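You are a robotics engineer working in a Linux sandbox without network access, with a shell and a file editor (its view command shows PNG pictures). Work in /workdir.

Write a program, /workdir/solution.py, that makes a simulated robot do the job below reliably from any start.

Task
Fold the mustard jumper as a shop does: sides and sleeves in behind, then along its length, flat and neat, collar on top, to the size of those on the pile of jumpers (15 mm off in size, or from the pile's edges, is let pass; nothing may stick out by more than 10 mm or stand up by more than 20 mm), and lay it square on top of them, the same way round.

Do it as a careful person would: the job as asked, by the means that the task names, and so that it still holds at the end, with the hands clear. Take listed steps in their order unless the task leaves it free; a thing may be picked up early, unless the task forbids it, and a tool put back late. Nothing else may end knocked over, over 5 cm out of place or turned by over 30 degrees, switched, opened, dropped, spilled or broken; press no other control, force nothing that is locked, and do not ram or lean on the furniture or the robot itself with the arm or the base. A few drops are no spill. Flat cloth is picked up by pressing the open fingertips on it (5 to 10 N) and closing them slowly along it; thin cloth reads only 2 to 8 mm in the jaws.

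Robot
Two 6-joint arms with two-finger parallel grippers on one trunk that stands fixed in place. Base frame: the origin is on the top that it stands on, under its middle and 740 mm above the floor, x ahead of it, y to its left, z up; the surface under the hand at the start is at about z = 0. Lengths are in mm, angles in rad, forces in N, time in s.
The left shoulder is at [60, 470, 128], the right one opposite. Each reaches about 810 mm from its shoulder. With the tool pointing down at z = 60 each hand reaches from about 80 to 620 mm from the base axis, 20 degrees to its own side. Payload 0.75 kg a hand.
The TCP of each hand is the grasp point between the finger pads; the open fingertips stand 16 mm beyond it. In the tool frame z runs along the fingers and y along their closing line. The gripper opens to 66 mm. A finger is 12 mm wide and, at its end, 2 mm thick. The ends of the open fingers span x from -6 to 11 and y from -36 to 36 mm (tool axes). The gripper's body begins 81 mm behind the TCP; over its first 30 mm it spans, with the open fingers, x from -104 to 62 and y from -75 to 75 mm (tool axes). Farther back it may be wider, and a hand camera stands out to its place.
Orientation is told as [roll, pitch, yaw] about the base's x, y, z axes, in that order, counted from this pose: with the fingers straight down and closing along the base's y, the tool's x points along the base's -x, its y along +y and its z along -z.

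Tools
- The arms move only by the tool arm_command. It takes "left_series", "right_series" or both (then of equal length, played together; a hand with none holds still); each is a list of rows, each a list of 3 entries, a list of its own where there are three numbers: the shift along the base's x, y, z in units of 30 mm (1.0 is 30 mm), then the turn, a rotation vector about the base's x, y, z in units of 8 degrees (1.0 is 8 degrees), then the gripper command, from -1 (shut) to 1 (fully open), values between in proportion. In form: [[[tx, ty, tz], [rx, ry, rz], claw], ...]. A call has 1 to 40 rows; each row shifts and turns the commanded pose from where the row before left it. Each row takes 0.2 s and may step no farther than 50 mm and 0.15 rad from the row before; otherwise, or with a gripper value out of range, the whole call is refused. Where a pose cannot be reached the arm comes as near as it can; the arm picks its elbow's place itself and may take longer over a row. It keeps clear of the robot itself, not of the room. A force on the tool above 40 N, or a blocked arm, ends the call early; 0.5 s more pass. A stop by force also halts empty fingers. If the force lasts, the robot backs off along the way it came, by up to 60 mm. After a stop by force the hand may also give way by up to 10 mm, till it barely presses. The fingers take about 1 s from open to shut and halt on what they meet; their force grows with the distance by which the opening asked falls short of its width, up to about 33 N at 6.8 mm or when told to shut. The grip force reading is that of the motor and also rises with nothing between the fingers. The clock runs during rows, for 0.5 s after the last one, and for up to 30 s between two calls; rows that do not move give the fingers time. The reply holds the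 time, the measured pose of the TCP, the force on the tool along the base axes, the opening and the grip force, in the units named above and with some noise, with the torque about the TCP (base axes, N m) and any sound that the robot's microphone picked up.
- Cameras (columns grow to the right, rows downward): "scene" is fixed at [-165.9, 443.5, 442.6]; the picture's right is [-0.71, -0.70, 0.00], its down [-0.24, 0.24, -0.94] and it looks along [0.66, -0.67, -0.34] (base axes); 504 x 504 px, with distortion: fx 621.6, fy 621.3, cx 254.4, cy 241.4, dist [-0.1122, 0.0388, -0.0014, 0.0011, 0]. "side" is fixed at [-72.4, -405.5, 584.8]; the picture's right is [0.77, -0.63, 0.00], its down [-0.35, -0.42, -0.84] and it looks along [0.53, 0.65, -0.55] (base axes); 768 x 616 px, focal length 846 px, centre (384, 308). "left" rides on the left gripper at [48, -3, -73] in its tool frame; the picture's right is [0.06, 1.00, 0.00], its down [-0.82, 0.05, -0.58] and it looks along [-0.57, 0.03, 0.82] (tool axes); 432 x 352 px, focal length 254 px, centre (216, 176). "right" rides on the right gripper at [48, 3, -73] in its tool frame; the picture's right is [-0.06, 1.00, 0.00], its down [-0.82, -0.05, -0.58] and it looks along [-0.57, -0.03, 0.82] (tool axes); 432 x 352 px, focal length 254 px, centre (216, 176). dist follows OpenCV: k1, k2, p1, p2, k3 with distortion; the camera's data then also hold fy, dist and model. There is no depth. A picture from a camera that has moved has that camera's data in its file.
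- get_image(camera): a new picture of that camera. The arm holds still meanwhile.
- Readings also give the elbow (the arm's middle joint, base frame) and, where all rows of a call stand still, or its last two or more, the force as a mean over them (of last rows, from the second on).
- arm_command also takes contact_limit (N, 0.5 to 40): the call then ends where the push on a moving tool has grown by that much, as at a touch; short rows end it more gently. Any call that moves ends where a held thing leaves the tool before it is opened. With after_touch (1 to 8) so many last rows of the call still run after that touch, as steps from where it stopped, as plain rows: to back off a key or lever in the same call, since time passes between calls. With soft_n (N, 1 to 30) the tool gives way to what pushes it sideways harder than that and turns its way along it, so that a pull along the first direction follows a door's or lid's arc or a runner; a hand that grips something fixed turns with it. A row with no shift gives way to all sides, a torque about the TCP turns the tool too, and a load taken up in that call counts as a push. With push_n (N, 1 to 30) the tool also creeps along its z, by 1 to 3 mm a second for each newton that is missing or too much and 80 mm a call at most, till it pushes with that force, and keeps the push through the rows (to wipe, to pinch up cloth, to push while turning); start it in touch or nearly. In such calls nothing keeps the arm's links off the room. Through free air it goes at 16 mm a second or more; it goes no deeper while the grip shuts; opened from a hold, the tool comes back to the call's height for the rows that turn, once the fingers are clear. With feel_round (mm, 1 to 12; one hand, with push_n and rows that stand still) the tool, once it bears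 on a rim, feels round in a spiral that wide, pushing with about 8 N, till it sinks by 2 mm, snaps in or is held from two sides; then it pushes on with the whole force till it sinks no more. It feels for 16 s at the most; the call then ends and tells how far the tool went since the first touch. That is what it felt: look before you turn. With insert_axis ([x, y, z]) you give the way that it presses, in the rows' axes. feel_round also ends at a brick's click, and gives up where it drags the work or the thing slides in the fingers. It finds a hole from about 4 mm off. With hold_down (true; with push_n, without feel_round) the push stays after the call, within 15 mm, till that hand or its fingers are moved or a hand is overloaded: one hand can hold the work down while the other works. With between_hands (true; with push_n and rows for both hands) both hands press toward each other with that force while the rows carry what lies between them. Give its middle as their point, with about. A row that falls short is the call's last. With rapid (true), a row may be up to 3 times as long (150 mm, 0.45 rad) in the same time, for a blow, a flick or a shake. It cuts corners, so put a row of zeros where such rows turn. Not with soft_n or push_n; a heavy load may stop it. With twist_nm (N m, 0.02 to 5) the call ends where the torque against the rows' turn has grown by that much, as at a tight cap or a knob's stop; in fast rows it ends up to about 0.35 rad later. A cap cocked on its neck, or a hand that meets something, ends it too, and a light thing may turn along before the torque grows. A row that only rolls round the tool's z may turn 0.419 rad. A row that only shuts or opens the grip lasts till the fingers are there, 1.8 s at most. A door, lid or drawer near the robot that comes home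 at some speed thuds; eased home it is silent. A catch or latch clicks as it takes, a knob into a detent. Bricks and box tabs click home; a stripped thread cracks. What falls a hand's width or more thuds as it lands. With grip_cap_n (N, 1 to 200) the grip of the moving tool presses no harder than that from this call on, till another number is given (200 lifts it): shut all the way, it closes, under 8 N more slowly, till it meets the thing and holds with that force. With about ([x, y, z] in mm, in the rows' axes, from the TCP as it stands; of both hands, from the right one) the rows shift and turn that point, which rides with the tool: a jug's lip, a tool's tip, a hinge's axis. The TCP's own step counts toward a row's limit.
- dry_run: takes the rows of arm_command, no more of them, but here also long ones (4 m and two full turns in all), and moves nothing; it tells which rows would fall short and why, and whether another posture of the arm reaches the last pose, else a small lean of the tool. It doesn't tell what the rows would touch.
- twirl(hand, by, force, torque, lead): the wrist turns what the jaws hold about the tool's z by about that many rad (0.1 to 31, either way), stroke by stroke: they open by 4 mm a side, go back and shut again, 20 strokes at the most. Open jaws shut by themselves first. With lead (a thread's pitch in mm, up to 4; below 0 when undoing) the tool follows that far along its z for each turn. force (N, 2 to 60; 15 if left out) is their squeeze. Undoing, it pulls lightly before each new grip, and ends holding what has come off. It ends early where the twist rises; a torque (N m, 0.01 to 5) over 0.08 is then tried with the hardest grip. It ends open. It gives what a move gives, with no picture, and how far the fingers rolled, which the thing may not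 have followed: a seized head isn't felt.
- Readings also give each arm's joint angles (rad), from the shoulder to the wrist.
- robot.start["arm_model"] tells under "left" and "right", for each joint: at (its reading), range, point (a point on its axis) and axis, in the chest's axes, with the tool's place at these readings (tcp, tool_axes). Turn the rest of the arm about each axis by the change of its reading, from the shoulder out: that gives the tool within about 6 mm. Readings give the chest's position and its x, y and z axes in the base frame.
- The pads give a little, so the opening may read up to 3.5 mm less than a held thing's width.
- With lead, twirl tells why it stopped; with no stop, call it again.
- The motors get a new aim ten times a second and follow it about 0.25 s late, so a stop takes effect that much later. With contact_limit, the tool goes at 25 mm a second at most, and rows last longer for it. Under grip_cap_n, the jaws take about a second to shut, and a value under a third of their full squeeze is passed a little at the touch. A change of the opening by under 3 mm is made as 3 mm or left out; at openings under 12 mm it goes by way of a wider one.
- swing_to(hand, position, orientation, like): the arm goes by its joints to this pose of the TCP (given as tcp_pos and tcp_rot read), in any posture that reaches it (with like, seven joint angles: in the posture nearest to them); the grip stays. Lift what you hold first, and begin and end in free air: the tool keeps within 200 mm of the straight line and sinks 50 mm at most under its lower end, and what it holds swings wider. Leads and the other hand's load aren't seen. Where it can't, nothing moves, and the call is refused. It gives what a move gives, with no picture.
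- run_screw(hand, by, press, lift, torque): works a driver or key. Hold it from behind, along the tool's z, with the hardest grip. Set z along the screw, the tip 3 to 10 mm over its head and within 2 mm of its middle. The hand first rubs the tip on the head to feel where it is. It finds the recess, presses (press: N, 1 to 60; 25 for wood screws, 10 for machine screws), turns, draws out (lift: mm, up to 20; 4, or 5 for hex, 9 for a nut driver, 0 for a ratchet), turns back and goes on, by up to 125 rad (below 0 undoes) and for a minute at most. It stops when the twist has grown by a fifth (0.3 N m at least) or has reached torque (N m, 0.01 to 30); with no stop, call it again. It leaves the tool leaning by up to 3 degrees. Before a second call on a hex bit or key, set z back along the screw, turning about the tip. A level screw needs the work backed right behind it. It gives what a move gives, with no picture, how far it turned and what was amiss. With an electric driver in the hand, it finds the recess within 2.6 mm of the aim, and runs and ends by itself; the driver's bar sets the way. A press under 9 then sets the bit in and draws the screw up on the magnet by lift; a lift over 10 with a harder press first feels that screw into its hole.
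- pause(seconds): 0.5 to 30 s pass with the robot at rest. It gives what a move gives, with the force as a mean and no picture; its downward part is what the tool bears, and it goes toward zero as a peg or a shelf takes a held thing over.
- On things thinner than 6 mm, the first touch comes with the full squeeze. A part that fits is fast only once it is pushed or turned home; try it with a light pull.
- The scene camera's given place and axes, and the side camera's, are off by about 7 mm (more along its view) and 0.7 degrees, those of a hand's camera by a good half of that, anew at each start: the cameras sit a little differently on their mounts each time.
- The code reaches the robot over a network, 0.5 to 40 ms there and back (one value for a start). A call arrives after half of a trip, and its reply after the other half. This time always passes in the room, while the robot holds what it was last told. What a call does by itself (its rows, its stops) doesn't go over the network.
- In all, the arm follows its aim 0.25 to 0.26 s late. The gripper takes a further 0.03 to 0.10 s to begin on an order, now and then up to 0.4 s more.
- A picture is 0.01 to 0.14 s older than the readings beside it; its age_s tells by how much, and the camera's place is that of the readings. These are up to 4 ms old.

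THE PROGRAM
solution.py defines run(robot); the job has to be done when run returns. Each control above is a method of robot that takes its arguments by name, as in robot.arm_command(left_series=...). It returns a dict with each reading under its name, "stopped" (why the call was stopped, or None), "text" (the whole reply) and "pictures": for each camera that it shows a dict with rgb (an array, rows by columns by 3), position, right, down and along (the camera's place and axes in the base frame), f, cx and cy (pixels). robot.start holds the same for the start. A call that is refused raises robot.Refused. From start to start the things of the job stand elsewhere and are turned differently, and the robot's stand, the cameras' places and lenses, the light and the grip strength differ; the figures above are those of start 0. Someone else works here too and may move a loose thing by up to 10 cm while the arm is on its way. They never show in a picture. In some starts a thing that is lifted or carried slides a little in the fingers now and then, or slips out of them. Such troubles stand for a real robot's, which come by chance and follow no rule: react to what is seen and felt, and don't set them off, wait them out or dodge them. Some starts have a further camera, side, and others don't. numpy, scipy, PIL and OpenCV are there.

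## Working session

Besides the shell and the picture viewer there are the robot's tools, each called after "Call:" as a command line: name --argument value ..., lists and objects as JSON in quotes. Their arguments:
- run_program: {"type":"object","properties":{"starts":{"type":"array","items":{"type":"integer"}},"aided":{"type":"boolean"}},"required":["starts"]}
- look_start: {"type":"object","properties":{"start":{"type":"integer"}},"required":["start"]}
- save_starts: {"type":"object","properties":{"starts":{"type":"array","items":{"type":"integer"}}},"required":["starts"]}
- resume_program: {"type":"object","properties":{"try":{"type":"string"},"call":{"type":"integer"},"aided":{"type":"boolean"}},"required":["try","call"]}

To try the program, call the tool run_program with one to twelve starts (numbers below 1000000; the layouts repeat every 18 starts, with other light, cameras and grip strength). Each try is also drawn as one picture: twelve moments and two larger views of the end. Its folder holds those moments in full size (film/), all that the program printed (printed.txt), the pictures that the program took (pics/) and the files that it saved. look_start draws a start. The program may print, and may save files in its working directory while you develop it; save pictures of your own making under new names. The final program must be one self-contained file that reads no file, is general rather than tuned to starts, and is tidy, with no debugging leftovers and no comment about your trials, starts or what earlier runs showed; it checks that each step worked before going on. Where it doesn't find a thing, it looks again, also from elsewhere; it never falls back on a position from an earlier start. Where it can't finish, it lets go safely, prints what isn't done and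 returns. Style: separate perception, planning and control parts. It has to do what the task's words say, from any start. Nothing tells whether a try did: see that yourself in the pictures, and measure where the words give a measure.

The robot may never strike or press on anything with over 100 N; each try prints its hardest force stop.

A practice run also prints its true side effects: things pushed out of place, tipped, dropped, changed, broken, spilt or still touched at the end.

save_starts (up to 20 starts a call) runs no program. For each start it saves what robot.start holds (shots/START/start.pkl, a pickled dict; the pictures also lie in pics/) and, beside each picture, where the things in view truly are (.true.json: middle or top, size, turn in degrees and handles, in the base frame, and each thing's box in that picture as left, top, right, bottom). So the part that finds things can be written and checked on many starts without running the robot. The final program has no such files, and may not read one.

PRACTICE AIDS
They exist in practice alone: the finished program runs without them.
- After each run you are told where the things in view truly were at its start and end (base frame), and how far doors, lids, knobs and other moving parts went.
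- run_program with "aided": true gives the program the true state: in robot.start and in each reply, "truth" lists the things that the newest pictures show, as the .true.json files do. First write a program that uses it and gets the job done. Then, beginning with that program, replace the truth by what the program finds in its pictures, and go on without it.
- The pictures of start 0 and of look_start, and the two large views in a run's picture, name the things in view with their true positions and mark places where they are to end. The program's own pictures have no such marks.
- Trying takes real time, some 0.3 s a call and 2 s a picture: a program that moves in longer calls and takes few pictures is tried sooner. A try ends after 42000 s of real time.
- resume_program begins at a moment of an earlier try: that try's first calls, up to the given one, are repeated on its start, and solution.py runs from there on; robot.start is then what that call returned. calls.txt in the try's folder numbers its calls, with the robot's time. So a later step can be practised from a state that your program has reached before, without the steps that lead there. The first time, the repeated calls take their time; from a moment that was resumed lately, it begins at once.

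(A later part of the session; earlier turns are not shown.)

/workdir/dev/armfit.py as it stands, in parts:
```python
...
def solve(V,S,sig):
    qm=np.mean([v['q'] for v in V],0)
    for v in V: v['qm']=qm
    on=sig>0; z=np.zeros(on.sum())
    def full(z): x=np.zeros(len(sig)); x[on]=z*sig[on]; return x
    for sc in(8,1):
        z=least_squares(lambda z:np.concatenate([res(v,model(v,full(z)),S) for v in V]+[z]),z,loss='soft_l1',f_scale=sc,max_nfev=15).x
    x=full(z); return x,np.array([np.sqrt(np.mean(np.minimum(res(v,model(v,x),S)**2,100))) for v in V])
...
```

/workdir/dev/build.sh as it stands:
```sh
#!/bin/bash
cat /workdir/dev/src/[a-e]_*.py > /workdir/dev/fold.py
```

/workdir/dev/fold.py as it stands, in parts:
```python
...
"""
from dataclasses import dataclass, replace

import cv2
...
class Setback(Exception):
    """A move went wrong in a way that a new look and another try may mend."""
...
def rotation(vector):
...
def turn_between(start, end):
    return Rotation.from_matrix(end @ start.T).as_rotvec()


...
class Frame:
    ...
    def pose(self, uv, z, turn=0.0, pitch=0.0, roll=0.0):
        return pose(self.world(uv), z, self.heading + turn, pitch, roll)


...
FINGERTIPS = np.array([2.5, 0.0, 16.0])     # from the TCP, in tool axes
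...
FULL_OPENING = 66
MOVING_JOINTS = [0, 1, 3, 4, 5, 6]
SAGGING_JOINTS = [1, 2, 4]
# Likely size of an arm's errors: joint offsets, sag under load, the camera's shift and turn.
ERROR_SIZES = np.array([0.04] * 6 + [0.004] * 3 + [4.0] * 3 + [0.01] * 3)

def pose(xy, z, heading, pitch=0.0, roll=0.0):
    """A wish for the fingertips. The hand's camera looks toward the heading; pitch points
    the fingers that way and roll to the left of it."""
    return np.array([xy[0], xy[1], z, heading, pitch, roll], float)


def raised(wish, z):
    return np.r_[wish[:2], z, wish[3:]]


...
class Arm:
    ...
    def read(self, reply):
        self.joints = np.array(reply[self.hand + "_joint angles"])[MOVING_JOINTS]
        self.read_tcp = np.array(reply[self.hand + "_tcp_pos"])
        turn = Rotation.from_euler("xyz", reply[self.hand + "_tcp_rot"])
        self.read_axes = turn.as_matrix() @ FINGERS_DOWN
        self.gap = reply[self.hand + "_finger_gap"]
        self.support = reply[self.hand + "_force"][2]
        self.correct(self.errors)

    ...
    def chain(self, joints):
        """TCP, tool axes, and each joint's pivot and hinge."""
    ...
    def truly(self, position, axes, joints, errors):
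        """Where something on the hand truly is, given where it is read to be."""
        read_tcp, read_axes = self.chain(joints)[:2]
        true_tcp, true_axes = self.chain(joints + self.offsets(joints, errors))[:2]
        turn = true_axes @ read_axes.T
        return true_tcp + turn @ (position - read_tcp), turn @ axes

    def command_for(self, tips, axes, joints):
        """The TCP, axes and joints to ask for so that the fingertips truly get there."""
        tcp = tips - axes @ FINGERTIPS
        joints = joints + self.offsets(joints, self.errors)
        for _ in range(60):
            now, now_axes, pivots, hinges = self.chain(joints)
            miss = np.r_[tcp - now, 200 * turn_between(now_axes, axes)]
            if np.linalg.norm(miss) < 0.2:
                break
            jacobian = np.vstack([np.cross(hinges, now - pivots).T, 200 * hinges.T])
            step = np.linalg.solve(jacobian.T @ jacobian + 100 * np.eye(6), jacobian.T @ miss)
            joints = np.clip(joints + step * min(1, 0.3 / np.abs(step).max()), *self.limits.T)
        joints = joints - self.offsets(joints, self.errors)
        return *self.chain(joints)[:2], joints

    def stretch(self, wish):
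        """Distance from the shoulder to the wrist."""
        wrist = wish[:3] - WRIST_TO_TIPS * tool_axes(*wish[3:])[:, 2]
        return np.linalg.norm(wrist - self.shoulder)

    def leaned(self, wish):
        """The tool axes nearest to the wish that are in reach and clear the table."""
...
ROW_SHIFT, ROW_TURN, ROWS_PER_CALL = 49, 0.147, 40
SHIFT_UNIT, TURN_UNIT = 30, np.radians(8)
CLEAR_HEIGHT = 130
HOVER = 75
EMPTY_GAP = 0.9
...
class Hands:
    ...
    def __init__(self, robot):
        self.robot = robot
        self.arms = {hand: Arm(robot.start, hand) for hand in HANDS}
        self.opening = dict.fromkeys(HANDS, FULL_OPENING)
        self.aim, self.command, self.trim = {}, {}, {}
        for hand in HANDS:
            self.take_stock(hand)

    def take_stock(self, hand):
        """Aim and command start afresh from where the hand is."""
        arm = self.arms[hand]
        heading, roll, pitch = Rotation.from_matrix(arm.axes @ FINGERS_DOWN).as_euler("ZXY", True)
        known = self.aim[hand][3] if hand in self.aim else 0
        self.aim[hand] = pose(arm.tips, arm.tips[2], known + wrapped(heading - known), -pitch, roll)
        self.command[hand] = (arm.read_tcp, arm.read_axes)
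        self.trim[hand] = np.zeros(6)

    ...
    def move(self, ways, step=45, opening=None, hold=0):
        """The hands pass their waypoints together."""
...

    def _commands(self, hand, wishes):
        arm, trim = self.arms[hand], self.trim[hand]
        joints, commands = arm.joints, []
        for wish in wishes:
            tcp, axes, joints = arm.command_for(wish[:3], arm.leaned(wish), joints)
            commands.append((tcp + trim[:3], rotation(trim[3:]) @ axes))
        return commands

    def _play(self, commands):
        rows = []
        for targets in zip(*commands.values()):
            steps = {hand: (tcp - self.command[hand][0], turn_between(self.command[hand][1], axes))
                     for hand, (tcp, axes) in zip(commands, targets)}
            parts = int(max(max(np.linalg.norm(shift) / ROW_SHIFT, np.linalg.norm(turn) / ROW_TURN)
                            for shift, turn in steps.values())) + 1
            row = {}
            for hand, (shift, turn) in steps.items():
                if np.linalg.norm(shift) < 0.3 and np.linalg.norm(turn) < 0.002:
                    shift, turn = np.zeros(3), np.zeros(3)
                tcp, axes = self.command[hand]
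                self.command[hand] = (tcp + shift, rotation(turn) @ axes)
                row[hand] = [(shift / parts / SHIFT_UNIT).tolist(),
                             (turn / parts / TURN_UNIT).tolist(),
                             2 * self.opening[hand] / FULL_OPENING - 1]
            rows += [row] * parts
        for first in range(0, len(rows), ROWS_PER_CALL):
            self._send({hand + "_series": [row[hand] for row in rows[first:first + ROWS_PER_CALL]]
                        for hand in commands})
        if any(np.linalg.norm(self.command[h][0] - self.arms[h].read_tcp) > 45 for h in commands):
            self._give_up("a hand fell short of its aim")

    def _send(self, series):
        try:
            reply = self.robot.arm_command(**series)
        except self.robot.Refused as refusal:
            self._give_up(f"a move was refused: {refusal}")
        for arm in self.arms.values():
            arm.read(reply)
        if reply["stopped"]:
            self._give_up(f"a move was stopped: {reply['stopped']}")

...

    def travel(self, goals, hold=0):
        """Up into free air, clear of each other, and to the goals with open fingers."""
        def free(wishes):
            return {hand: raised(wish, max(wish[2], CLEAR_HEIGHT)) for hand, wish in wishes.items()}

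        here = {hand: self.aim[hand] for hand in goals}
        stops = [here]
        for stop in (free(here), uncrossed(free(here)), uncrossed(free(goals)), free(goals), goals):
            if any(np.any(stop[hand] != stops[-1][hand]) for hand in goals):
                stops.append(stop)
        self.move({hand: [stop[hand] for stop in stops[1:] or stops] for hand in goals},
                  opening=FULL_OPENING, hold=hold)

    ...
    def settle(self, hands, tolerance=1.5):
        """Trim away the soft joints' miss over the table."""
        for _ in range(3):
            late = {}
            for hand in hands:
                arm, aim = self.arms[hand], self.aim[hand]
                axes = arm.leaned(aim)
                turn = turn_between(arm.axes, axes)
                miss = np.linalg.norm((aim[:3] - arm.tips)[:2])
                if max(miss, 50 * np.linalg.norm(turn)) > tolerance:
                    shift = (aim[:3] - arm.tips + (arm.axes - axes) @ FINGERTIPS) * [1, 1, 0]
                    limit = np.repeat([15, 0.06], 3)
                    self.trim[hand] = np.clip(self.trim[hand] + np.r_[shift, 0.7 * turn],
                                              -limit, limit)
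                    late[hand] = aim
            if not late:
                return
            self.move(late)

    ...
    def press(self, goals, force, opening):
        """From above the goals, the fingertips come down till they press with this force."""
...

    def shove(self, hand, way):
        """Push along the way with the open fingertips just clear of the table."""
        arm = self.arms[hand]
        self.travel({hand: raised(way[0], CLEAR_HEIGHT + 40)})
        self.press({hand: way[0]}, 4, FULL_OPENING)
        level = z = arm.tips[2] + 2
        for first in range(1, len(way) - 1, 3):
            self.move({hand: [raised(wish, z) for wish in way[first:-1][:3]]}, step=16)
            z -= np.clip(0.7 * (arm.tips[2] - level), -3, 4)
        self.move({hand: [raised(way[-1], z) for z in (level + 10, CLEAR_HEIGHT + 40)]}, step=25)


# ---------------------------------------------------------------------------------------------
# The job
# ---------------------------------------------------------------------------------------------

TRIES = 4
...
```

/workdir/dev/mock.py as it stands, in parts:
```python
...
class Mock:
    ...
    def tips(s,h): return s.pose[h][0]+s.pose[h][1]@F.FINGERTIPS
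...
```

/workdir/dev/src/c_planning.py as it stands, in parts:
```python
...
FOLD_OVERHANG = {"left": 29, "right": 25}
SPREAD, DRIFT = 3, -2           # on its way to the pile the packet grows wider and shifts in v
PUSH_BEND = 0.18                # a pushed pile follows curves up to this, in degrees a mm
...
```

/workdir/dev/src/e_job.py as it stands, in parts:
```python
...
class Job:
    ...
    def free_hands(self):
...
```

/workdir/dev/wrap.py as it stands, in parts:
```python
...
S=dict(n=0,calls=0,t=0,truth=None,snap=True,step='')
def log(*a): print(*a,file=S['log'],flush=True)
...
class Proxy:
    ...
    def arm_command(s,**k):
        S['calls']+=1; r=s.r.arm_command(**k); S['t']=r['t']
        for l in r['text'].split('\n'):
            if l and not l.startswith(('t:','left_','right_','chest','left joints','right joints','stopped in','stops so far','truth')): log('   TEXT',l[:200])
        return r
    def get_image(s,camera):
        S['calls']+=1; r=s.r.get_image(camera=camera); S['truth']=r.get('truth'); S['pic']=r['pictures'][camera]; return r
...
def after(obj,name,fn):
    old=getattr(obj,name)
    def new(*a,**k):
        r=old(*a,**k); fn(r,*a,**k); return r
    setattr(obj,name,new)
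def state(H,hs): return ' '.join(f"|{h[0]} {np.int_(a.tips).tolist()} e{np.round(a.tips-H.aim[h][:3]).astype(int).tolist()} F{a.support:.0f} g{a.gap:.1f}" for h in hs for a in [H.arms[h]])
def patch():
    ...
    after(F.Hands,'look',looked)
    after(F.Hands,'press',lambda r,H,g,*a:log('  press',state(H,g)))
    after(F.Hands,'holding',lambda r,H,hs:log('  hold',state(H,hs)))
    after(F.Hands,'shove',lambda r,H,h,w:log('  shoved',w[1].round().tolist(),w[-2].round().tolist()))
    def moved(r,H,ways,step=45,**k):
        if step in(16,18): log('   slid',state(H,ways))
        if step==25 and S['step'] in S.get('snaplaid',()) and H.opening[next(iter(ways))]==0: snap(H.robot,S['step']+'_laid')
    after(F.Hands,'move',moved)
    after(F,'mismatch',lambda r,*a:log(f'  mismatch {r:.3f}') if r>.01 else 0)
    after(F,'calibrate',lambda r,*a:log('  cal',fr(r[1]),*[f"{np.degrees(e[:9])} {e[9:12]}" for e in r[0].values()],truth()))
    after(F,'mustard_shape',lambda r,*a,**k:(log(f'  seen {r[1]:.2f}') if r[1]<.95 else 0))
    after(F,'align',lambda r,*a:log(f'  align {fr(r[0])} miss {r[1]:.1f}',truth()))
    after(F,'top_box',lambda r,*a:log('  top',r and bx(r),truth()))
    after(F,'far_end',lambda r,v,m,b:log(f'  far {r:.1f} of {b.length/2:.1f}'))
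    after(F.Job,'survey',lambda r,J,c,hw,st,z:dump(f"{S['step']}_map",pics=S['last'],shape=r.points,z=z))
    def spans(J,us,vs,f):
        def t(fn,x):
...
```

```bash
cd /workdir/dev; python3 - <<'E'
p='src/a_base.py'; s=open(p).read()
old=s[s.index('    def command_for('):s.index('    def stretch(')]
new='''    def command_for(self, tips, axes, joints):
        """The TCP, axes and joints to ask for so that the fingertips truly get there, or as near
        as the joints' ranges let them."""
        tcp = tips - axes @ FINGERTIPS
        offsets = self.offsets(joints, self.errors)
        low, high = self.limits.T + offsets + JOINT_MARGINS
        joints = np.clip(joints + offsets, low, high)
        for _ in range(60):
            now, now_axes, pivots, hinges = self.chain(joints)
            miss = np.r_[tcp - now, 200 * turn_between(now_axes, axes)]
            if np.linalg.norm(miss) < 0.2:
                break
            jacobian = np.vstack([np.cross(hinges, now - pivots).T, 200 * hinges.T])
            jacobian *= np.where(jacobian.T @ miss > 0, joints < high, joints > low)
            step = np.linalg.solve(jacobian.T @ jacobian + 100 * np.eye(6), jacobian.T @ miss)
            joints = np.clip(joints + step / max(1, np.abs(step).max() / 0.3), low, high)
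        joints = joints - self.offsets(joints, self.errors)
        return *self.chain(joints)[:2], joints

'''
s=s.replace(old,new)
s=s.replace('''SAGGING_JOINTS = [1, 2, 4]
''','''SAGGING_JOINTS = [1, 2, 4]
JOINT_MARGINS = np.array([[0.03, 0.03, 0.35, 0.03, 0.03, 0.03], [-0.03] * 6])
''')
s=s.replace('''        self.joints = np.array(reply[self.hand + "_joint angles"])[MOVING_JOINTS]
        self.read_tcp = np.array(reply[self.hand + "_tcp_pos"])
        turn = Rotation.from_euler("xyz", reply[self.hand + "_tcp_rot"])
''','''        self.posture = {"position": reply[self.hand + "_tcp_pos"],
                        "orientation": reply[self.hand + "_tcp_rot"],
                        "like": reply[self.hand + "_joint angles"]}
        self.joints = np.array(self.posture["like"])[MOVING_JOINTS]
        self.read_tcp = np.array(self.posture["position"])
        turn = Rotation.from_euler("xyz", self.posture["orientation"])
''')
s=s.replace('''from dataclasses import dataclass, replace
''','''import re
from dataclasses import dataclass, replace
''')
open(p,'w').write(s)

p='src/d_control.py'; s=open(p).read()
old=s[s.index('    def _commands('):s.index('    def travel(')]
new='''    def _commands(self, hand, wishes):
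        arm, trim = self.arms[hand], self.trim[hand]
        joints, commands = arm.joints, []
        for wish in wishes:
            tcp, axes, joints = arm.command_for(wish[:3] + trim[:3],
                                                rotation(trim[3:]) @ arm.leaned(wish), joints)
            commands.append((tcp, axes))
        return commands

    def _play(self, commands):
        """A row that is out of reach ends its call; the next call goes on from there."""
        targets = [dict(zip(commands, target)) for target in zip(*commands.values())]
        shortfalls = 0
        while targets and shortfalls < SHORTFALLS:
            rows, targets = self._rows(targets)
            short = self._send(rows[:ROWS_PER_CALL])
            played = min(len(rows), ROWS_PER_CALL, *short.values())
            self.command.update(targets[played - 1])
            targets = targets[played:]
            for hand in short:
                self._anchor(hand)
                shortfalls += 1
        lag = max(np.linalg.norm(self.command[h][0] - self.arms[h].read_tcp) for h in commands)
        if targets or lag > 55:
            self._give_up(commands, "a hand fell short of its aim")

    def _rows(self, targets):
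        """Rows that lead through the targets, and what is commanded after each of them."""
        rows, stops = [], [self.command]
        for target in targets:
            steps = {hand: (tcp - stops[-1][hand][0], turn_between(stops[-1][hand][1], axes))
                     for hand, (tcp, axes) in target.items()}
            parts = int(max(max(np.linalg.norm(shift) / ROW_SHIFT, np.linalg.norm(turn) / ROW_TURN)
                            for shift, turn in steps.values())) + 1
            for _ in range(parts):
                row, stop = {}, {}
                for hand, (shift, turn) in steps.items():
                    still = np.linalg.norm(shift) < 0.3 and np.linalg.norm(turn) < 0.002
                    shift, turn = np.zeros((2, 3)) if still else (shift / parts, turn / parts)
                    tcp, axes = stops[-1][hand]
                    stop[hand] = (tcp + shift, rotation(turn) @ axes)
                    row[hand] = [(shift / SHIFT_UNIT).tolist(), (turn / TURN_UNIT).tolist(),
                                 2 * self.opening[hand] / FULL_OPENING - 1]
                rows.append(row)
                stops.append(stop)
        return rows, stops[1:]

    def _send(self, rows):
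        """Gives, for each hand that could not reach a row, the number of that row."""
        hands = list(rows[0])
        try:
            reply = self.robot.arm_command(**{hand + "_series": [row[hand] for row in rows]
                                              for hand in hands})
        except self.robot.Refused as refusal:
            self._give_up(hands, f"a move was refused: {refusal}")
        for arm in self.arms.values():
            arm.read(reply)
        if reply["stopped"]:
            self._give_up(hands, f"a move was stopped: {reply['stopped']}")
        return {hand: int(row) for hand, row in OUT_OF_REACH.findall(reply["text"])}

    def _anchor(self, hand):
        """After a call that ended early, command the very pose that the hand is in."""
        arm = self.arms[hand]
        self.command[hand] = (arm.read_tcp, arm.read_axes)
        with suppress(self.robot.Refused):
            arm.read(self.robot.swing_to(hand=hand, **arm.posture))

    def _give_up(self, hands, reason):
        for hand in hands:
            self.take_stock(hand)
            self._anchor(hand)
        raise Setback(reason)

'''
s=s.replace(old,new)
s=s.replace('''        self.aim, self.command, self.trim = {}, {}, {}
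''','''        self.command = {hand: (arm.read_tcp, arm.read_axes) for hand, arm in self.arms.items()}
        self.aim, self.trim = {}, {}
''')
s=s.replace('''        """Aim and command start afresh from where the hand is."""''','''        """The aim starts afresh from where the hand is."""''')
s=s.replace('''-pitch, roll)
        self.command[hand] = (arm.read_tcp, arm.read_axes)
''','''-pitch, roll)
''')
s=s.replace('''CLEAR_HEIGHT = 130
''','''OUT_OF_REACH = re.compile(r"(left|right) hand out of reach\\D*(\\d+)")
SHORTFALLS = 4                  # so many rows out of reach end a move
CLEAR_HEIGHT = 130
''')
old=s[s.index('                axes = arm.leaned(aim)\n'):s.index('                    limit = np.repeat')]
new='''                shift = (aim[:3] - arm.tips) * [1, 1, 0]
                turn = turn_between(arm.axes, arm.leaned(aim))
                if max(np.linalg.norm(shift), 50 * np.linalg.norm(turn)) > tolerance:
'''
s=s.replace(old,new)
old=s[s.index('    def shove('):]
new='''    def shove(self, hand, way):
        """Push along the way with the open fingertips just clear of the table."""
        arm = self.arms[hand]
        self.travel({hand: raised(way[0], CLEAR_HEIGHT + 40)})
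        self.press({hand: way[0]}, 4, FULL_OPENING)
        level = z = min(arm.tips[2], way[0][2]) + 2
        for first in range(1, len(way) - 1, 3):
            self.move({hand: [raised(wish, z) for wish in way[first:-1][:3]]}, step=16)
            if arm.tips[2] > level + 10:
                self.move({hand: raised(way[first - 1], arm.tips[2])}, step=16)
                raise Setback("the fingers ride up what they push")
            z -= np.clip(0.7 * (arm.tips[2] - level), -3, 4)
        self.move({hand: [raised(way[-1], z) for z in (level + 10, CLEAR_HEIGHT + 40)]}, step=25)


'''
s=s.replace(old,new)
open(p,'w').write(s)
p='src/a_base.py'; s=open(p).read()
s=s.replace('import re\n','import re\nfrom contextlib import suppress\n'); open(p,'w').write(s)
p='src/c_planning.py'; s=open(p).read()
s=s.replace('SPREAD, DRIFT = 3, -2','SPREAD, DRIFT = 2, -2'); open(p,'w').write(s)
p='wrap.py'; s=open(p).read()
s=s.replace('''    def get_image(s,camera):''','''    def swing_to(s,**k):
        S['calls']+=1
        try: r=s.r.swing_to(**k)
        except s.Refused as e: log('   SWING refused',e); raise
        S['t']=r['t']; log('   SWING',k['hand'],k['position'],r[k['hand']+'_tcp_pos'],r['stopped']); return r
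    def get_image(s,camera):''')
open(p,'w').write(s)
E
./build.sh; awk 'length>100' fold.py; cat mock.py; sed -n 1,40p kin.py
```

```text
import sys,os,pickle,numpy as np,cv2
sys.path.insert(0,'/workdir/dev')
import fold as F, wrap
from scipy.spatial.distance import cdist
from scipy.spatial.transform import Rotation as Rot
LAY=pickle.load(open('/workdir/dev/layouts.pk','rb'))
BODY=np.array([(x,y,z) for x in(-30,15,62) for y in(-75,-37,0,37,75) for z in(-81,-111)]+[(x,y,z) for x in(-104,-70) for y in(-20,20) for z in(-81,-111,-150)]+[(60,0,-73)]+[(0,y*k,z) for k in(1,-1) for y,z in((36,16),(50,-20),(65,-55))],float)
class Refused(Exception): pass
class Mock:
    Refused=Refused
    def __init__(s,n):
        s.start=pickle.load(open(f'/workdir/shots/{n}/start.pkl','rb')); L=LAY[n]; s.arm={h:F.Arm(s.start,h) for h in F.HANDS}
        s.q={h:a.joints for h,a in s.arm.items()}; s.cmd={h:(a.read_tcp,a.read_axes) for h,a in s.arm.items()}; s.pose=dict(s.cmd); s.gap=dict.fromkeys(F.HANDS,66.); s.F=dict.fromkeys(F.HANDS,0.); s.t=0
        g=F.table_grid(np.array([180,0.]),400,3).reshape(-1,2); s.P=F.Frame(*L['neck'],L['yaw']).world(g[F.CUT.distance(g)<-1.5]); s.z=2; g=g[F.CUT.distance(g)<-1.5]; s.sl=np.abs(g[:,1])>156
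        p=L['pile'].get('blue') or L['pile'].get('green') or ([400,560],-10); s.pile=F.Frame(*p[0],p[1]); s.home=s.pile; s.pick={}; s.worst={}
    def note(s,k,v,*info):
        k=(wrap.S['step'],k)
        if v>s.worst.get(k,(0,))[0]: s.worst[k]=(round(v),*info)
    def tips(s,h): return s.pose[h][0]+s.pose[h][1]@F.FINGERTIPS
    def surface(s,p):
        on=np.abs(s.pile.local(p[:2])).max()<(60 if wrap.S['step']=='return' else 80); c=np.linalg.norm(s.P-p[:2],axis=1).min()<20 and wrap.S['step']!='return'
        return 68*on+(3 if not on else 20)*c
    def arm_command(s,**k):
        n=len(next(iter(k.values()))); assert n<=40; s.t+=.2*n+.5
        for i in range(n):
            old={h:s.tips(h) for h in F.HANDS}; oldR={h:s.pose[h][1] for h in F.HANDS}; pts={}; opened=[]
            for h,a in s.arm.items():
                if h+'_series' in k:
                    d,w,g=k[h+'_series'][i]; d=np.array(d)*30; w=np.radians(8)*np.array(w); assert np.linalg.norm(d)<=50 and np.linalg.norm(w)<=.15 and -1<=g<=1
                    s.cmd[h]=t,R=s.cmd[h][0]+d,F.rotation(w)@s.cmd[h][1]; p=t+R@F.FINGERTIPS; z=s.surface(p); s.F[h]=max(0,z-p[2])*1.5; p[2]=max(z,p[2])
                    t2,R2,q=a.command_for(p,R,s.q[h]); s.note('jump',np.abs(q-s.q[h]).max()*100-55,h,p.round()); s.q[h]=q; s.pose[h]=t2,R2
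                    s.note('reach',np.linalg.norm(t2+R2@F.FINGERTIPS-p)+200*np.linalg.norm(F.turn_between(R,R2))-2,h,p.round(),q.round(1))
                    if p[2]<30: s.note('tilt',np.degrees(np.arccos(-R[2,2]))-45,h,p.round())
                    if g<-.99 and h not in s.pick and s.surface(p)>0 and s.F[h]>0: s.pick[h]=p[:2]
                    s.gap[h]=max((g+1)*33,4*(h in s.pick))
                    if g>-.9 and h in s.pick: opened.append(h)
                t,R,P,A=a.chain(s.q[h]); B=t+BODY@R.T; C=np.vstack([np.linspace(P[2],P[4],8),np.linspace(P[4],t-R[:,2]*110,4)]); pts[h]=np.vstack([B,C]),np.r_[np.zeros(len(B)),[32]*len(C)]
                s.note('table',8-B[:-6,2].min(),h,t.round()); Q,r=pts[h]
                s.note('pole',(62+r-np.hypot(Q[:,0],Q[:,1])).max(),h,t.round())
                top=77+45*(s.z>50); L=np.abs(s.pile.local(B[:-6,:2])).max(1); s.note('pile',np.minimum(100-15*(wrap.S['step']=='return')-L,top+8-B[:-6,2]).max(),h,t.round())
            s.note('clash',25-(cdist(pts['left'][0],pts['right'][0])-pts['left'][1][:,None]-pts['right'][1]).min(),s.tips('left').round(),s.tips('right').round())
            if opened:
                A=np.array([s.pick.pop(h) for h in opened]); B=np.array([s.tips(h) for h in opened]); Z=B[:,2].mean(); B=B[:,:2]
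                if Z>62:
                    fa=F.Frame(*A.mean(0),F.bearing(A[0]-A[1])-90); fb=F.Frame(*B.mean(0),F.bearing(B[0]-B[1])-90); s.P=fb.world(fa.local(s.P)*[-1,1]+[14,0]); s.z=92
                else:
                    d=F.unit((A-B).sum(0)); M=(A+B)/2; nn=d if len(A)==1 else F.unit((M[0]-M[1])[::-1]*[1,-1]); nn=nn*np.sign(nn@d); m=M.mean(0)-nn*(14 if len(A)>1 else 7); e=(s.P-m)@nn*(s.sl if len(A)==1 else 1)
                    s.P=s.P-2*np.maximum(e,0)[:,None]*nn
            on=[h for h in F.HANDS if s.F[h]>1 and s.gap[h]>60]
            if len(on)==2:
                fa=F.Frame(*(old['left']+old['right'])[:2]/2,F.bearing(old['left']-old['right'])); a,b=s.tips('left'),s.tips('right'); s.P=F.Frame(*(a+b)[:2]/2,F.bearing(a-b)).world(fa.local(s.P))
            p=s.tips('left'); dy=F.wrapped(F.bearing(s.pose['left'][1][:,1])-F.bearing(oldR['left'][:,1])); new=None
            if on==['left'] and p[2]>62: new=F.Frame(*(s.pile.origin+(p-old['left'])[:2]),s.pile.heading+dy)
            elif p[2]<25 and np.abs(s.pile.local(p[:2])).max()<92:
                l=s.pile.local(old['left'][:2]); l=l*min(1,91/np.abs(l).max()); f=F.Frame(*p[:2],s.pile.heading+dy); new=f.moved(*-l)
            if new:
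                if s.z>50: s.P=new.world(s.pile.local(s.P))
                s.pile=new; c=new.world([[92,92],[92,-92],[-92,92],[-92,-92]]); s.note('plate',115-np.linalg.norm(F.densified(c[[0,1,3,2]],10)-[60,470],axis=1).min())
        r=dict(stopped=None,text='',t=s.t)
        for h in F.HANDS:
            q=np.zeros(7); q[F.MOVING_JOINTS]=s.q[h]
            r.update({h+'_tcp_pos':s.pose[h][0],h+'_tcp_rot':Rot.from_matrix(s.pose[h][1]@F.FINGERS_DOWN).as_euler('xyz'),h+'_joint angles':q,h+'_finger_gap':s.gap[h],h+'_force':[0,0,s.F[h]]})
        return r
    def get_image(s,camera):
        if camera not in F.HANDS: return dict(pictures={camera:dict(rgb=np.zeros((9,9,3),np.uint8))})
        t,R=s.pose[camera]; k=F.SIDE[camera]; A=R@Rot.from_matrix(np.array([[.06*k,1,0],[-.82,.05*k,-.58],[-.57,.03*k,.82]]).T).as_matrix(); c=t+R@[48,-3*k,-73]
        u,v=np.meshgrid(np.arange(432)+.5-216,np.arange(352)+.5-176); D=np.dstack([u/254,v/254,u*0+1])@A.T
        at=lambda z:c[:2]+D[...,:2]*(c[2]-z)/np.maximum(-D[...,2:],1e-3)
        im=np.full((352,432,3),(170,125,118),np.uint8); X=at(0); im[(X[...,0]<660)&(np.abs(X[...,1])<750)]=210
        M=np.zeros((1200,2000),np.uint8); I=np.round(s.P+[200,1000]).astype(int); M[I[:,0],I[:,1]]=1; M=cv2.erode(cv2.dilate(M,F.disc(7)),F.disc(3)); X=(at(s.z)+[200,1000]).astype(np.float32)
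        cloth=cv2.remap(M,X[...,1],X[...,0],0)>0; im[cloth]=(200,160,40)
        im[F.Box(s.pile,171,166,0).distance(at(64))<0]=(40,70,125)
        im[np.abs(np.linalg.norm(s.pile.local(at(74))-[-50,0],axis=-1)-25)<3]=(30,50,90)
        if s.z>50: im[cloth]=(200,160,40)
        cv2.fillPoly(im,[np.array([(126,126),(0,157),(0,351),(45,351),(128,151)]),np.array([(296,137),(292,162),(350,351),(431,351),(431,187)])],(8,8,8))
        return dict(pictures={camera:dict(rgb=im,position=c,right=A[:,0],down=A[:,1],along=A[:,2],f=254.,cx=216.,cy=176.)})
if __name__=='__main__':
    if os.environ.get('EXP'): import exp; exp.install(**eval(f"dict({os.environ['EXP']})"))
    for n in map(int,sys.argv[1:]):
        os.makedirs(f'/tmp/mock/start{n}',exist_ok=True); os.chdir(f'/tmp/mock/start{n}'); open('log.txt','w'); m=Mock(n); J=wrap.run(m,snaps=bool(os.environ.get('SNAP')))
        L=open('log.txt').read()
        print(n,LAY[n]['neck'],wrap.fr(m.home),'->',wrap.fr(m.pile),L.strip().split('\n')[-1],'calls',wrap.S['calls'],'drags',L.count('g66.0 |')//2,'reseen',len([l for l in L.split('\n') if 'seen 0' in l and float(l.split()[1])<=.9]),*{l.strip() for l in L.split('\n') if 'SETBACK' in l and 'outline is not' not in l or 'Error' in l})
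        for k,v in m.worst.items(): print('    ',*k,*v)
import numpy as np
from scipy.spatial.transform import Rotation as Rot
def rv(v):
    v=np.asarray(v,float); a=np.linalg.norm(v)
    if a<1e-12: return np.eye(3)
    x,y,z=v/a; K=np.array([[0,-z,y],[z,0,-x],[-y,x,0]])
    return np.eye(3)+np.sin(a)*K+(1-np.cos(a))*K@K
J=[0,1,3,4,5,6]
class Kin:
    def __init__(s,start,h):
        m=start['arm_model'][h]; c=np.array(start['chest position'])
        s.at=np.array(m['at'])[J]; s.rng=np.array(m['range'])[J]; s.pt=np.array(m['point'])[J]+c
        s.ax=np.array(m['axis'])[J]; s.ax/=np.linalg.norm(s.ax,axis=1)[:,None]
        s.tcp=np.array(m['tcp'])+c; s.R=Rot.from_matrix(np.array(m['tool_axes']).T).as_matrix()
    def chain(s,q):
        R=np.eye(3); t=np.zeros(3); P=[];A=[]
        for a,p,d in zip(s.ax,s.pt,q-s.at):
            P.append(R@p+t); A.append(R@a)
            Q=rv(a*d); t=R@(p-Q@p)+t; R=R@Q
        return R@s.tcp+t,R@s.R,np.array(P),np.array(A)
    def ik(s,p,R,q=None,it=60):
        q=(s.at if q is None else q).copy()
        for _ in range(it):
            t,Q,P,A=s.chain(q)
            e=np.r_[p-t,200*Rot.from_matrix(R@Q.T).as_rotvec()]
            if np.linalg.norm(e)<.2: break
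            Jm=np.vstack([np.cross(A,t-P).T,200*A.T])
            d=np.linalg.solve(Jm.T@Jm+100*np.eye(6),Jm.T@e)
            q=np.clip(q+d*min(1,.3/np.abs(d).max()),s.rng[:,0],s.rng[:,1])
        return q,np.linalg.norm(e)
```

```bash
cd /workdir/dev; python3 - <<'E'
p='wrap.py'; s=open(p).read()
s=s.replace('''    after(F,'mismatch',''','''    def cmds(r,H,hand,wishes):
        a=H.arms[hand]; q=a.joints; worst=(3,)
        if max(a.stretch(w) for w in wishes)<600 and not os.environ.get('ALL'): return
        for w in wishes:
            R=F.rotation(H.trim[hand][3:])@a.leaned(w); t,A,q=a.command_for(w[:3]+H.trim[hand][:3],R,q); t,A=a.truly(t,A,q,a.errors)
            m=np.linalg.norm(t+A@F.FINGERTIPS-w[:3]-H.trim[hand][:3]); k=np.degrees(np.linalg.norm(F.turn_between(A,R)))
            if m+k>worst[0]: worst=(m+k,round(m),round(k),w.round().tolist(),q.round(2).tolist())
        if len(worst)>1: log('   IK',S['step'],hand,*worst[1:])
    if os.environ.get('ALL'): after(F.Hands,'_commands',cmds)
    after(F,'mismatch',''',1)
open(p,'w').write(s)
E
export OMP_NUM_THREADS=1 ALL=1; (timeout 560 python3 mock.py 5 12 0 > /tmp/m1 2>&1 &  timeout 560 python3 mock.py 14 16 2 > /tmp/m2 2>&1; wait); grep -hv "pole\|clash" /tmp/m1 /tmp/m2 | cut -c1-220; for n in 5 14 12 16 0 2; do echo $n; grep IK /tmp/mock/start$n/log.txt; done
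```

```text
5 [234.0, -150.0] (425,427,10.0) -> (434,429,-3.8) END ['the jumper does not lie square on the pile'] t 319 real 28 calls 266 drags 5 reseen 0
     return pile 12 left [413. 328.  14.]
12 [84.0, 50.0] (301,605,20.0) -> (313,610,18.3) END ['the jumper does not lie square on the pile'] t 324 real 28 calls 281 drags 5 reseen 1
     turn jump 2 right [ 263. -151.    3.]
     return pile 13 left [334. 510.  13.]
0 [184.0, 0.0] (400,560,-10.0) -> (409,558,-11.7) END ['the jumper does not lie square on the pile'] t 322 real 27 calls 275 drags 5 reseen 0
     return pile 11 left [282.  89.  14.]
14 [162.0, -136.0] (394,413,5.0) -> (407,415,2.7) END ['the jumper does not lie square on the pile'] t 311 real 28 calls 267 drags 5 reseen 0
     return pile 11 left [397. 313.  14.]
16 [258.0, 7.0] (456,601,-24.0) -> (467,596,-24.4) END ['the jumper does not lie square on the pile'] t 322 real 28 calls 274 drags 5 reseen 0
     return pile 11 left [279.  88.  14.]
2 [94.0, -67.0] (400,560,-10.0) -> (413,556,-11.9) END ['the jumper does not lie square on the pile'] t 321 real 28 calls 276 drags 5 reseen 0
     return pile 11 left [281.  88.  14.]
5
   IK sleeveL left 20 4 [418.0, -204.0, 79.0, 19.0, 0.0, 35.0] [1.11, 1.1, 0.38, -0.16, 0.89, 1.58]
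   IK sleeveL left 29 5 [418.0, -204.0, 130.0, 19.0, 0.0, 35.0] [1.12, 1.02, 0.38, -0.18, 0.95, 1.58]
14
   IK sleeveL left 10 1 [329.0, -229.0, 79.0, 7.0, 0.0, 35.0] [1.26, 1.1, 0.38, -0.27, 0.92, 1.59]
   IK sleeveL left 20 2 [329.0, -229.0, 130.0, 7.0, 0.0, 35.0] [1.27, 1.02, 0.38, -0.3, 0.99, 1.6]
12
16
0
2
```

```bash
cd /workdir; cat > solution.py <<'E'
import sys; sys.path.insert(0,'/workdir/dev')
import numpy as np, fold as F, wrap
def run(robot):
    wrap.S['log']=open('log.txt','a'); wrap.S['snap']=False; wrap.patch(); P=wrap.Proxy(robot)
    J=F.Job(P); H=J.hands
    def ref(tag):
        H.travel({'left':F.pose((300,200),150,-60),'right':F.pose((300,-300),150,60)}); H.travel({'left':F.pose((300,200),200,-60),'right':F.pose((300,-300),200,60)},hold=1)
        wrap.log(tag,wrap.state(H,F.HANDS))
    ref('ref0')
    keep=F.JOINT_MARGINS; F.JOINT_MARGINS=np.array([[-.2]*6,[.2]*6])
    for far in (-190,-230):
        try:
            H.move({'left':[F.pose((420,far),140,19,0,35),F.pose((380,0),140,19,0,35)],'right':[F.pose((300,-450),200,60),F.pose((350,-450),220,60)]},step=25); wrap.log('went',wrap.state(H,F.HANDS))
        except F.Setback: J.free_hands()
        ref('ref')
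    F.JOINT_MARGINS=keep
    g={'left':F.pose((250,260),2,-40)}; H.travel({'left':F.raised(g['left'],80)}); H.press(g,6,30)
    try: H._give_up(['left'],'test')
    except F.Setback: wrap.log('after',wrap.state(H,F.HANDS)); J.free_hands()
    ref('ref')
E
```

```text
(no output)
```

Call:
run_program --starts '[122]' --aided true

```text
start 122: the program ran to its end; ended at 49 s after 24 calls; force stops 0; side effects: none; picture: runs/030_start122/film.png
truly, at the start (base frame, mm): mustard jumper middle [342.0, -170.0, 2.0], its own corners (two of the hem, then the upper outer ends) [[507.0, 158.0, 6.0], [375.0, -536.0, 6.0], [172.0, -305.0, 1.0], [234.0, 18.0, 1.0]], the middle of its top edge [162.0, -136.0, 2.0], 100% lying open; folded blue jumper middle [394.0, 413.0, 64.0], turned 95.0 degrees; folded red jumper middle [390.0, 405.0, 38.0], turned 96.0 degrees; folded green jumper middle [397.0, 403.0, 13.0], turned 93.0 degrees
truly, at the end (base frame, mm): mustard jumper middle [342.0, -170.0, 2.0], its own corners (two of the hem, then the upper outer ends) [[507.0, 158.0, 6.0], [375.0, -536.0, 6.0], [172.0, -305.0, 1.0], [234.0, 18.0, 1.0]], the middle of its top edge [162.0, -136.0, 2.0], 100% lying open; folded blue jumper middle [394.0, 413.0, 64.0], turned 95.0 degrees; folded red jumper middle [390.0, 405.0, 38.0], turned 96.0 degrees; folded green jumper middle [397.0, 403.0, 13.0], turned 93.0 degrees
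```

```bash
cd /workdir; cp dev/fold_027.txt solution.py; cut -c1-200 runs/030_start122/log.txt
```

```text
ref0 |l [298, 199, 199] e[-2, 0, -1] F-2 g66.0 |r [299, -299, 190] e[-1, 0, -9] F-2 g66.0
went |l [378, 1, 148] e[-1, 2, 9] F1 g66.0 |r [347, -448, 221] e[-3, 1, 2] F-3 g66.0
ref |l [300, 199, 197] e[0, 0, -2] F-2 g66.0 |r [299, -299, 195] e[0, 1, -5] F-2 g66.0
went |l [379, 0, 148] e[-1, 0, 9] F2 g66.0 |r [347, -449, 220] e[-2, 1, 1] F-2 g66.0
ref |l [299, 198, 196] e[0, -2, -3] F-2 g66.0 |r [299, -301, 193] e[-1, -1, -7] F-1 g66.0
  press |l [249, 260, 1] e[0, 0, 16] F14 g29.8
   SWING left [251.6, 259.2, 17.3] [251.6, 259.2, 17.3] None
  SETBACK test
after |l [249, 260, 1] e[0, 0, 0] F13 g29.8 |r [299, -301, 193] e[-1, -1, -7] F-3 g66.0
ref |l [297, 201, 188] e[-2, 2, -11] F-1 g65.9 |r [299, -300, 194] e[-1, -1, -5] F-2 g66.0
```

```bash
cd /workdir/dev; python3 - <<'E'
p='src/d_control.py'; s=open(p).read()
s=s.replace('''        self.command[hand] = (arm.read_tcp, arm.read_axes)
        with suppress''','''        self.command[hand] = (arm.read_tcp - [0, 0, SAG], arm.read_axes)
        with suppress''')
s=s.replace('''CLEAR_HEIGHT = 130
''','''SAG = 6                         # a hand comes to rest this far below what its motors are told
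CLEAR_HEIGHT = 130
''')
open(p,'w').write(s)
E
./build.sh; cd /workdir; cat > solution.py <<'E'
import sys; sys.path.insert(0,'/workdir/dev')
import numpy as np, fold as F, wrap
def run(robot):
    wrap.S['log']=open('log.txt','a'); wrap.S['snap']=False; wrap.patch(); P=wrap.Proxy(robot)
    J=F.Job(P); H=J.hands
    def ref(tag):
        H.travel({'left':F.pose((300,200),150,-60),'right':F.pose((300,-300),150,60)}); H.travel({'left':F.pose((300,200),200,-60),'right':F.pose((300,-300),200,60)},hold=1)
        wrap.log(tag,wrap.state(H,F.HANDS))
    ref('ref0')
    a=H.arms['left']; old=a.command_for
    for extra in (25,90):
        def bad(t,A,q):
            t,A,q=old(t,A,q); return t+np.array([.5,-.85,0])*np.interp(-t[1],[0,150],[0,extra]),A,q
        a.command_for=bad
        try:
            H.move({'left':[F.pose((410,-160),140,19,0,35),F.pose((380,0),140,19,0,35)],'right':[F.pose((300,-450),200,60),F.pose((350,-450),220,60)]},step=25); wrap.log('went',wrap.state(H,F.HANDS))
        except F.Setback: a.command_for=old; J.free_hands()
        a.command_for=old; ref('ref')
E
```

```text
(no output)
```

Call:
run_program --starts '[122,108]' --aided true

```text
start 122: the program ran to its end; ended at 37 s after 21 calls; force stops 0; side effects: none; picture: runs/031_start122/film.png
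truly, at the start (base frame, mm): mustard jumper middle [342.0, -170.0, 2.0], its own corners (two of the hem, then the upper outer ends) [[507.0, 158.0, 6.0], [375.0, -536.0, 6.0], [172.0, -305.0, 1.0], [234.0, 18.0, 1.0]], the middle of its top edge [162.0, -136.0, 2.0], 100% lying open; folded blue jumper middle [394.0, 413.0, 64.0], turned 95.0 degrees; folded red jumper middle [390.0, 405.0, 38.0], turned 96.0 degrees; folded green jumper middle [397.0, 403.0, 13.0], turned 93.0 degrees
truly, at the end (base frame, mm): mustard jumper middle [342.0, -170.0, 2.0], its own corners (two of the hem, then the upper outer ends) [[507.0, 158.0, 6.0], [375.0, -536.0, 6.0], [172.0, -305.0, 1.0], [234.0, 18.0, 1.0]], the middle of its top edge [162.0, -136.0, 2.0], 100% lying open; folded blue jumper middle [394.0, 413.0, 64.0], turned 95.0 degrees; folded red jumper middle [390.0, 405.0, 38.0], turned 96.0 degrees; folded green jumper middle [397.0, 403.0, 13.0], turned 93.0 degrees

start 108: the program ran to its end; ended at 37 s after 21 calls; force stops 0; side effects: none; picture: runs/031_start108/film.png
truly, at the start (base frame, mm): mustard jumper middle [367.0, 0.0, 2.0], its own corners (two of the hem, then the upper outer ends) [[468.0, 353.0, 6.0], [468.0, -353.0, 6.0], [225.0, -164.0, 1.0], [225.0, 164.0, 1.0]], the middle of its top edge [184.0, 0.0, 2.0], 100% lying open
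truly, at the end (base frame, mm): mustard jumper middle [367.0, 0.0, 2.0], its own corners (two of the hem, then the upper outer ends) [[468.0, 353.0, 6.0], [468.0, -353.0, 6.0], [225.0, -164.0, 1.0], [225.0, 164.0, 1.0]], the middle of its top edge [184.0, 0.0, 2.0], 100% lying open; folded blue jumper middle [398.0, 563.0, 64.0], turned 90.0 degrees; folded red jumper middle [393.0, 562.0, 38.0], turned 91.0 degrees; folded green jumper middle [397.0, 557.0, 13.0], turned 88.0 degrees
```

```bash
cd /workdir; cp dev/fold_027.txt solution.py; cut -c1-200 runs/031_start*/log.txt
```

```text
ref0 |l [298, 200, 192] e[-1, 0, -8] F-3 g66.0 |r [299, -300, 195] e[-1, 0, -4] F-2 g66.0
   TEXT left hand out of reach, approached as far as the arm can: row 28 (row 28: the arm is stretched; short by 17.0 mm and 0.035 rad)
   SWING left [409.7, -154.7, 150.1] [409.5, -154.0, 138.4] None
went |l [380, -1, 140] e[1, -1, 1] F1 g66.0 |r [346, -449, 225] e[-3, 0, 5] F-1 g66.0
ref |l [299, 199, 188] e[-1, 0, -11] F-2 g66.0 |r [299, -301, 200] e[0, -2, 0] F-1 g66.0
   TEXT left hand out of reach, approached as far as the arm can: row 17 (row 17: the arm is stretched; short by 7.0 mm and 0.052 rad)
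   SWING left [379.8, -77.2, 162.9] [379.7, -77.3, 146.5] None
   TEXT left hand out of reach, approached as far as the arm can: row 1 (row 1: the arm is stretched; short by 7.0 mm and 0.052 rad)
   SWING left [379.9, -81.4, 155.2] [379.3, -81.5, 148.8] None
   TEXT left hand out of reach, approached as far as the arm can: row 1 (row 1: the arm is stretched; short by 7.0 mm and 0.035 rad)
   SWING left [379.3, -83.9, 149.0] [379.2, -84.3, 141.1] None
   TEXT left hand out of reach, approached as far as the arm can: row 1 (row 1: the arm is stretched; short by 20.0 mm and 0.105 rad)
   SWING left [379.6, -86.7, 126.2] [379.5, -85.6, 113.4] None
   SWING left [379.5, -85.6, 113.4] [379.0, -84.9, 104.0] None
   SWING right [303.0, -406.8, 218.9] [302.8, -406.9, 218.6] None
  SETBACK a hand fell short of its aim
ref |l [299, 199, 189] e[0, 0, -11] F-4 g66.0 |r [299, -300, 195] e[-1, 0, -5] F-3 g66.0
ref0 |l [298, 199, 199] e[-2, 0, -1] F-2 g66.0 |r [299, -300, 190] e[-1, 0, -9] F-2 g66.0
   TEXT left hand out of reach, approached as far as the arm can: row 28 (row 28: the arm is stretched; short by 17.0 mm and 0.035 rad)
   SWING left [409.0, -154.2, 154.5] [408.8, -154.2, 145.7] None
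went |l [380, -1, 140] e[0, -2, 0] F1 g66.0 |r [346, -449, 221] e[-3, 0, 2] F-3 g66.0
ref |l [300, 200, 188] e[1, 1, -11] F-1 g66.0 |r [301, -299, 190] e[1, 0, -9] F-2 g66.0
   TEXT left hand out of reach, approached as far as the arm can: row 17 (row 17: the arm is stretched; short by 12.0 mm and 0.105 rad)
   SWING left [379.1, -74.7, 165.2] [377.8, -74.7, 154.4] None
   TEXT left hand out of reach, approached as far as the arm can: row 1 (row 1: the arm is stretched; short by 7.0 mm and 0.052 rad)
   SWING left [379.3, -78.9, 158.1] [379.3, -79.4, 150.3] None
   TEXT left hand out of reach, approached as far as the arm can: row 1 (row 1: the arm is stretched; short by 8.0 mm and 0.052 rad)
   SWING left [379.3, -81.2, 150.7] [378.9, -81.1, 141.8] None
   TEXT left hand out of reach, approached as far as the arm can: row 1 (row 1: the arm is stretched; short by 5.0 mm and 0.017 rad)
   SWING left [380.5, -84.7, 142.1] [379.9, -85.0, 134.2] None
   SWING left [379.9, -85.0, 134.2] [379.3, -84.5, 126.0] None
   SWING right [304.5, -405.5, 216.2] [304.5, -405.6, 216.3] None
  SETBACK a hand fell short of its aim
ref |l [300, 197, 191] e[1, -2, -9] F-2 g66.0 |r [299, -300, 197] e[-1, -1, -2] F-2 g66.0
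```

```bash
cd /workdir/dev; python3 - <<'E'
p='src/d_control.py'; s=open(p).read()
s=s.replace('''        self.command[hand] = (arm.read_tcp - [0, 0, SAG], arm.read_axes)
        with suppress(self.robot.Refused):
            arm.read(self.robot.swing_to(hand=hand, **arm.posture))
''','''        with suppress(self.robot.Refused):
            arm.read(self.robot.swing_to(hand=hand, **arm.posture))
        self.command[hand] = (arm.read_tcp - [0, 0, SAG], arm.read_axes)
''')
open(p,'w').write(s)
E
./build.sh; awk 'length>100' fold.py; python3 -m pyflakes fold.py 2>&1 | head; OMP_NUM_THREADS=1 timeout 500 python3 mock.py 8 | head -1; cp fold.py ../solution.py; cp fold.py fold_032.txt
```

```text
python3.13: No module named pyflakes
8 [123.0, -82.0] (333,529,-9.0) -> (345,527,-8.5) END ['the jumper does not lie square on the pile'] t 332 real 20 calls 275 drags 5 reseen 0
```

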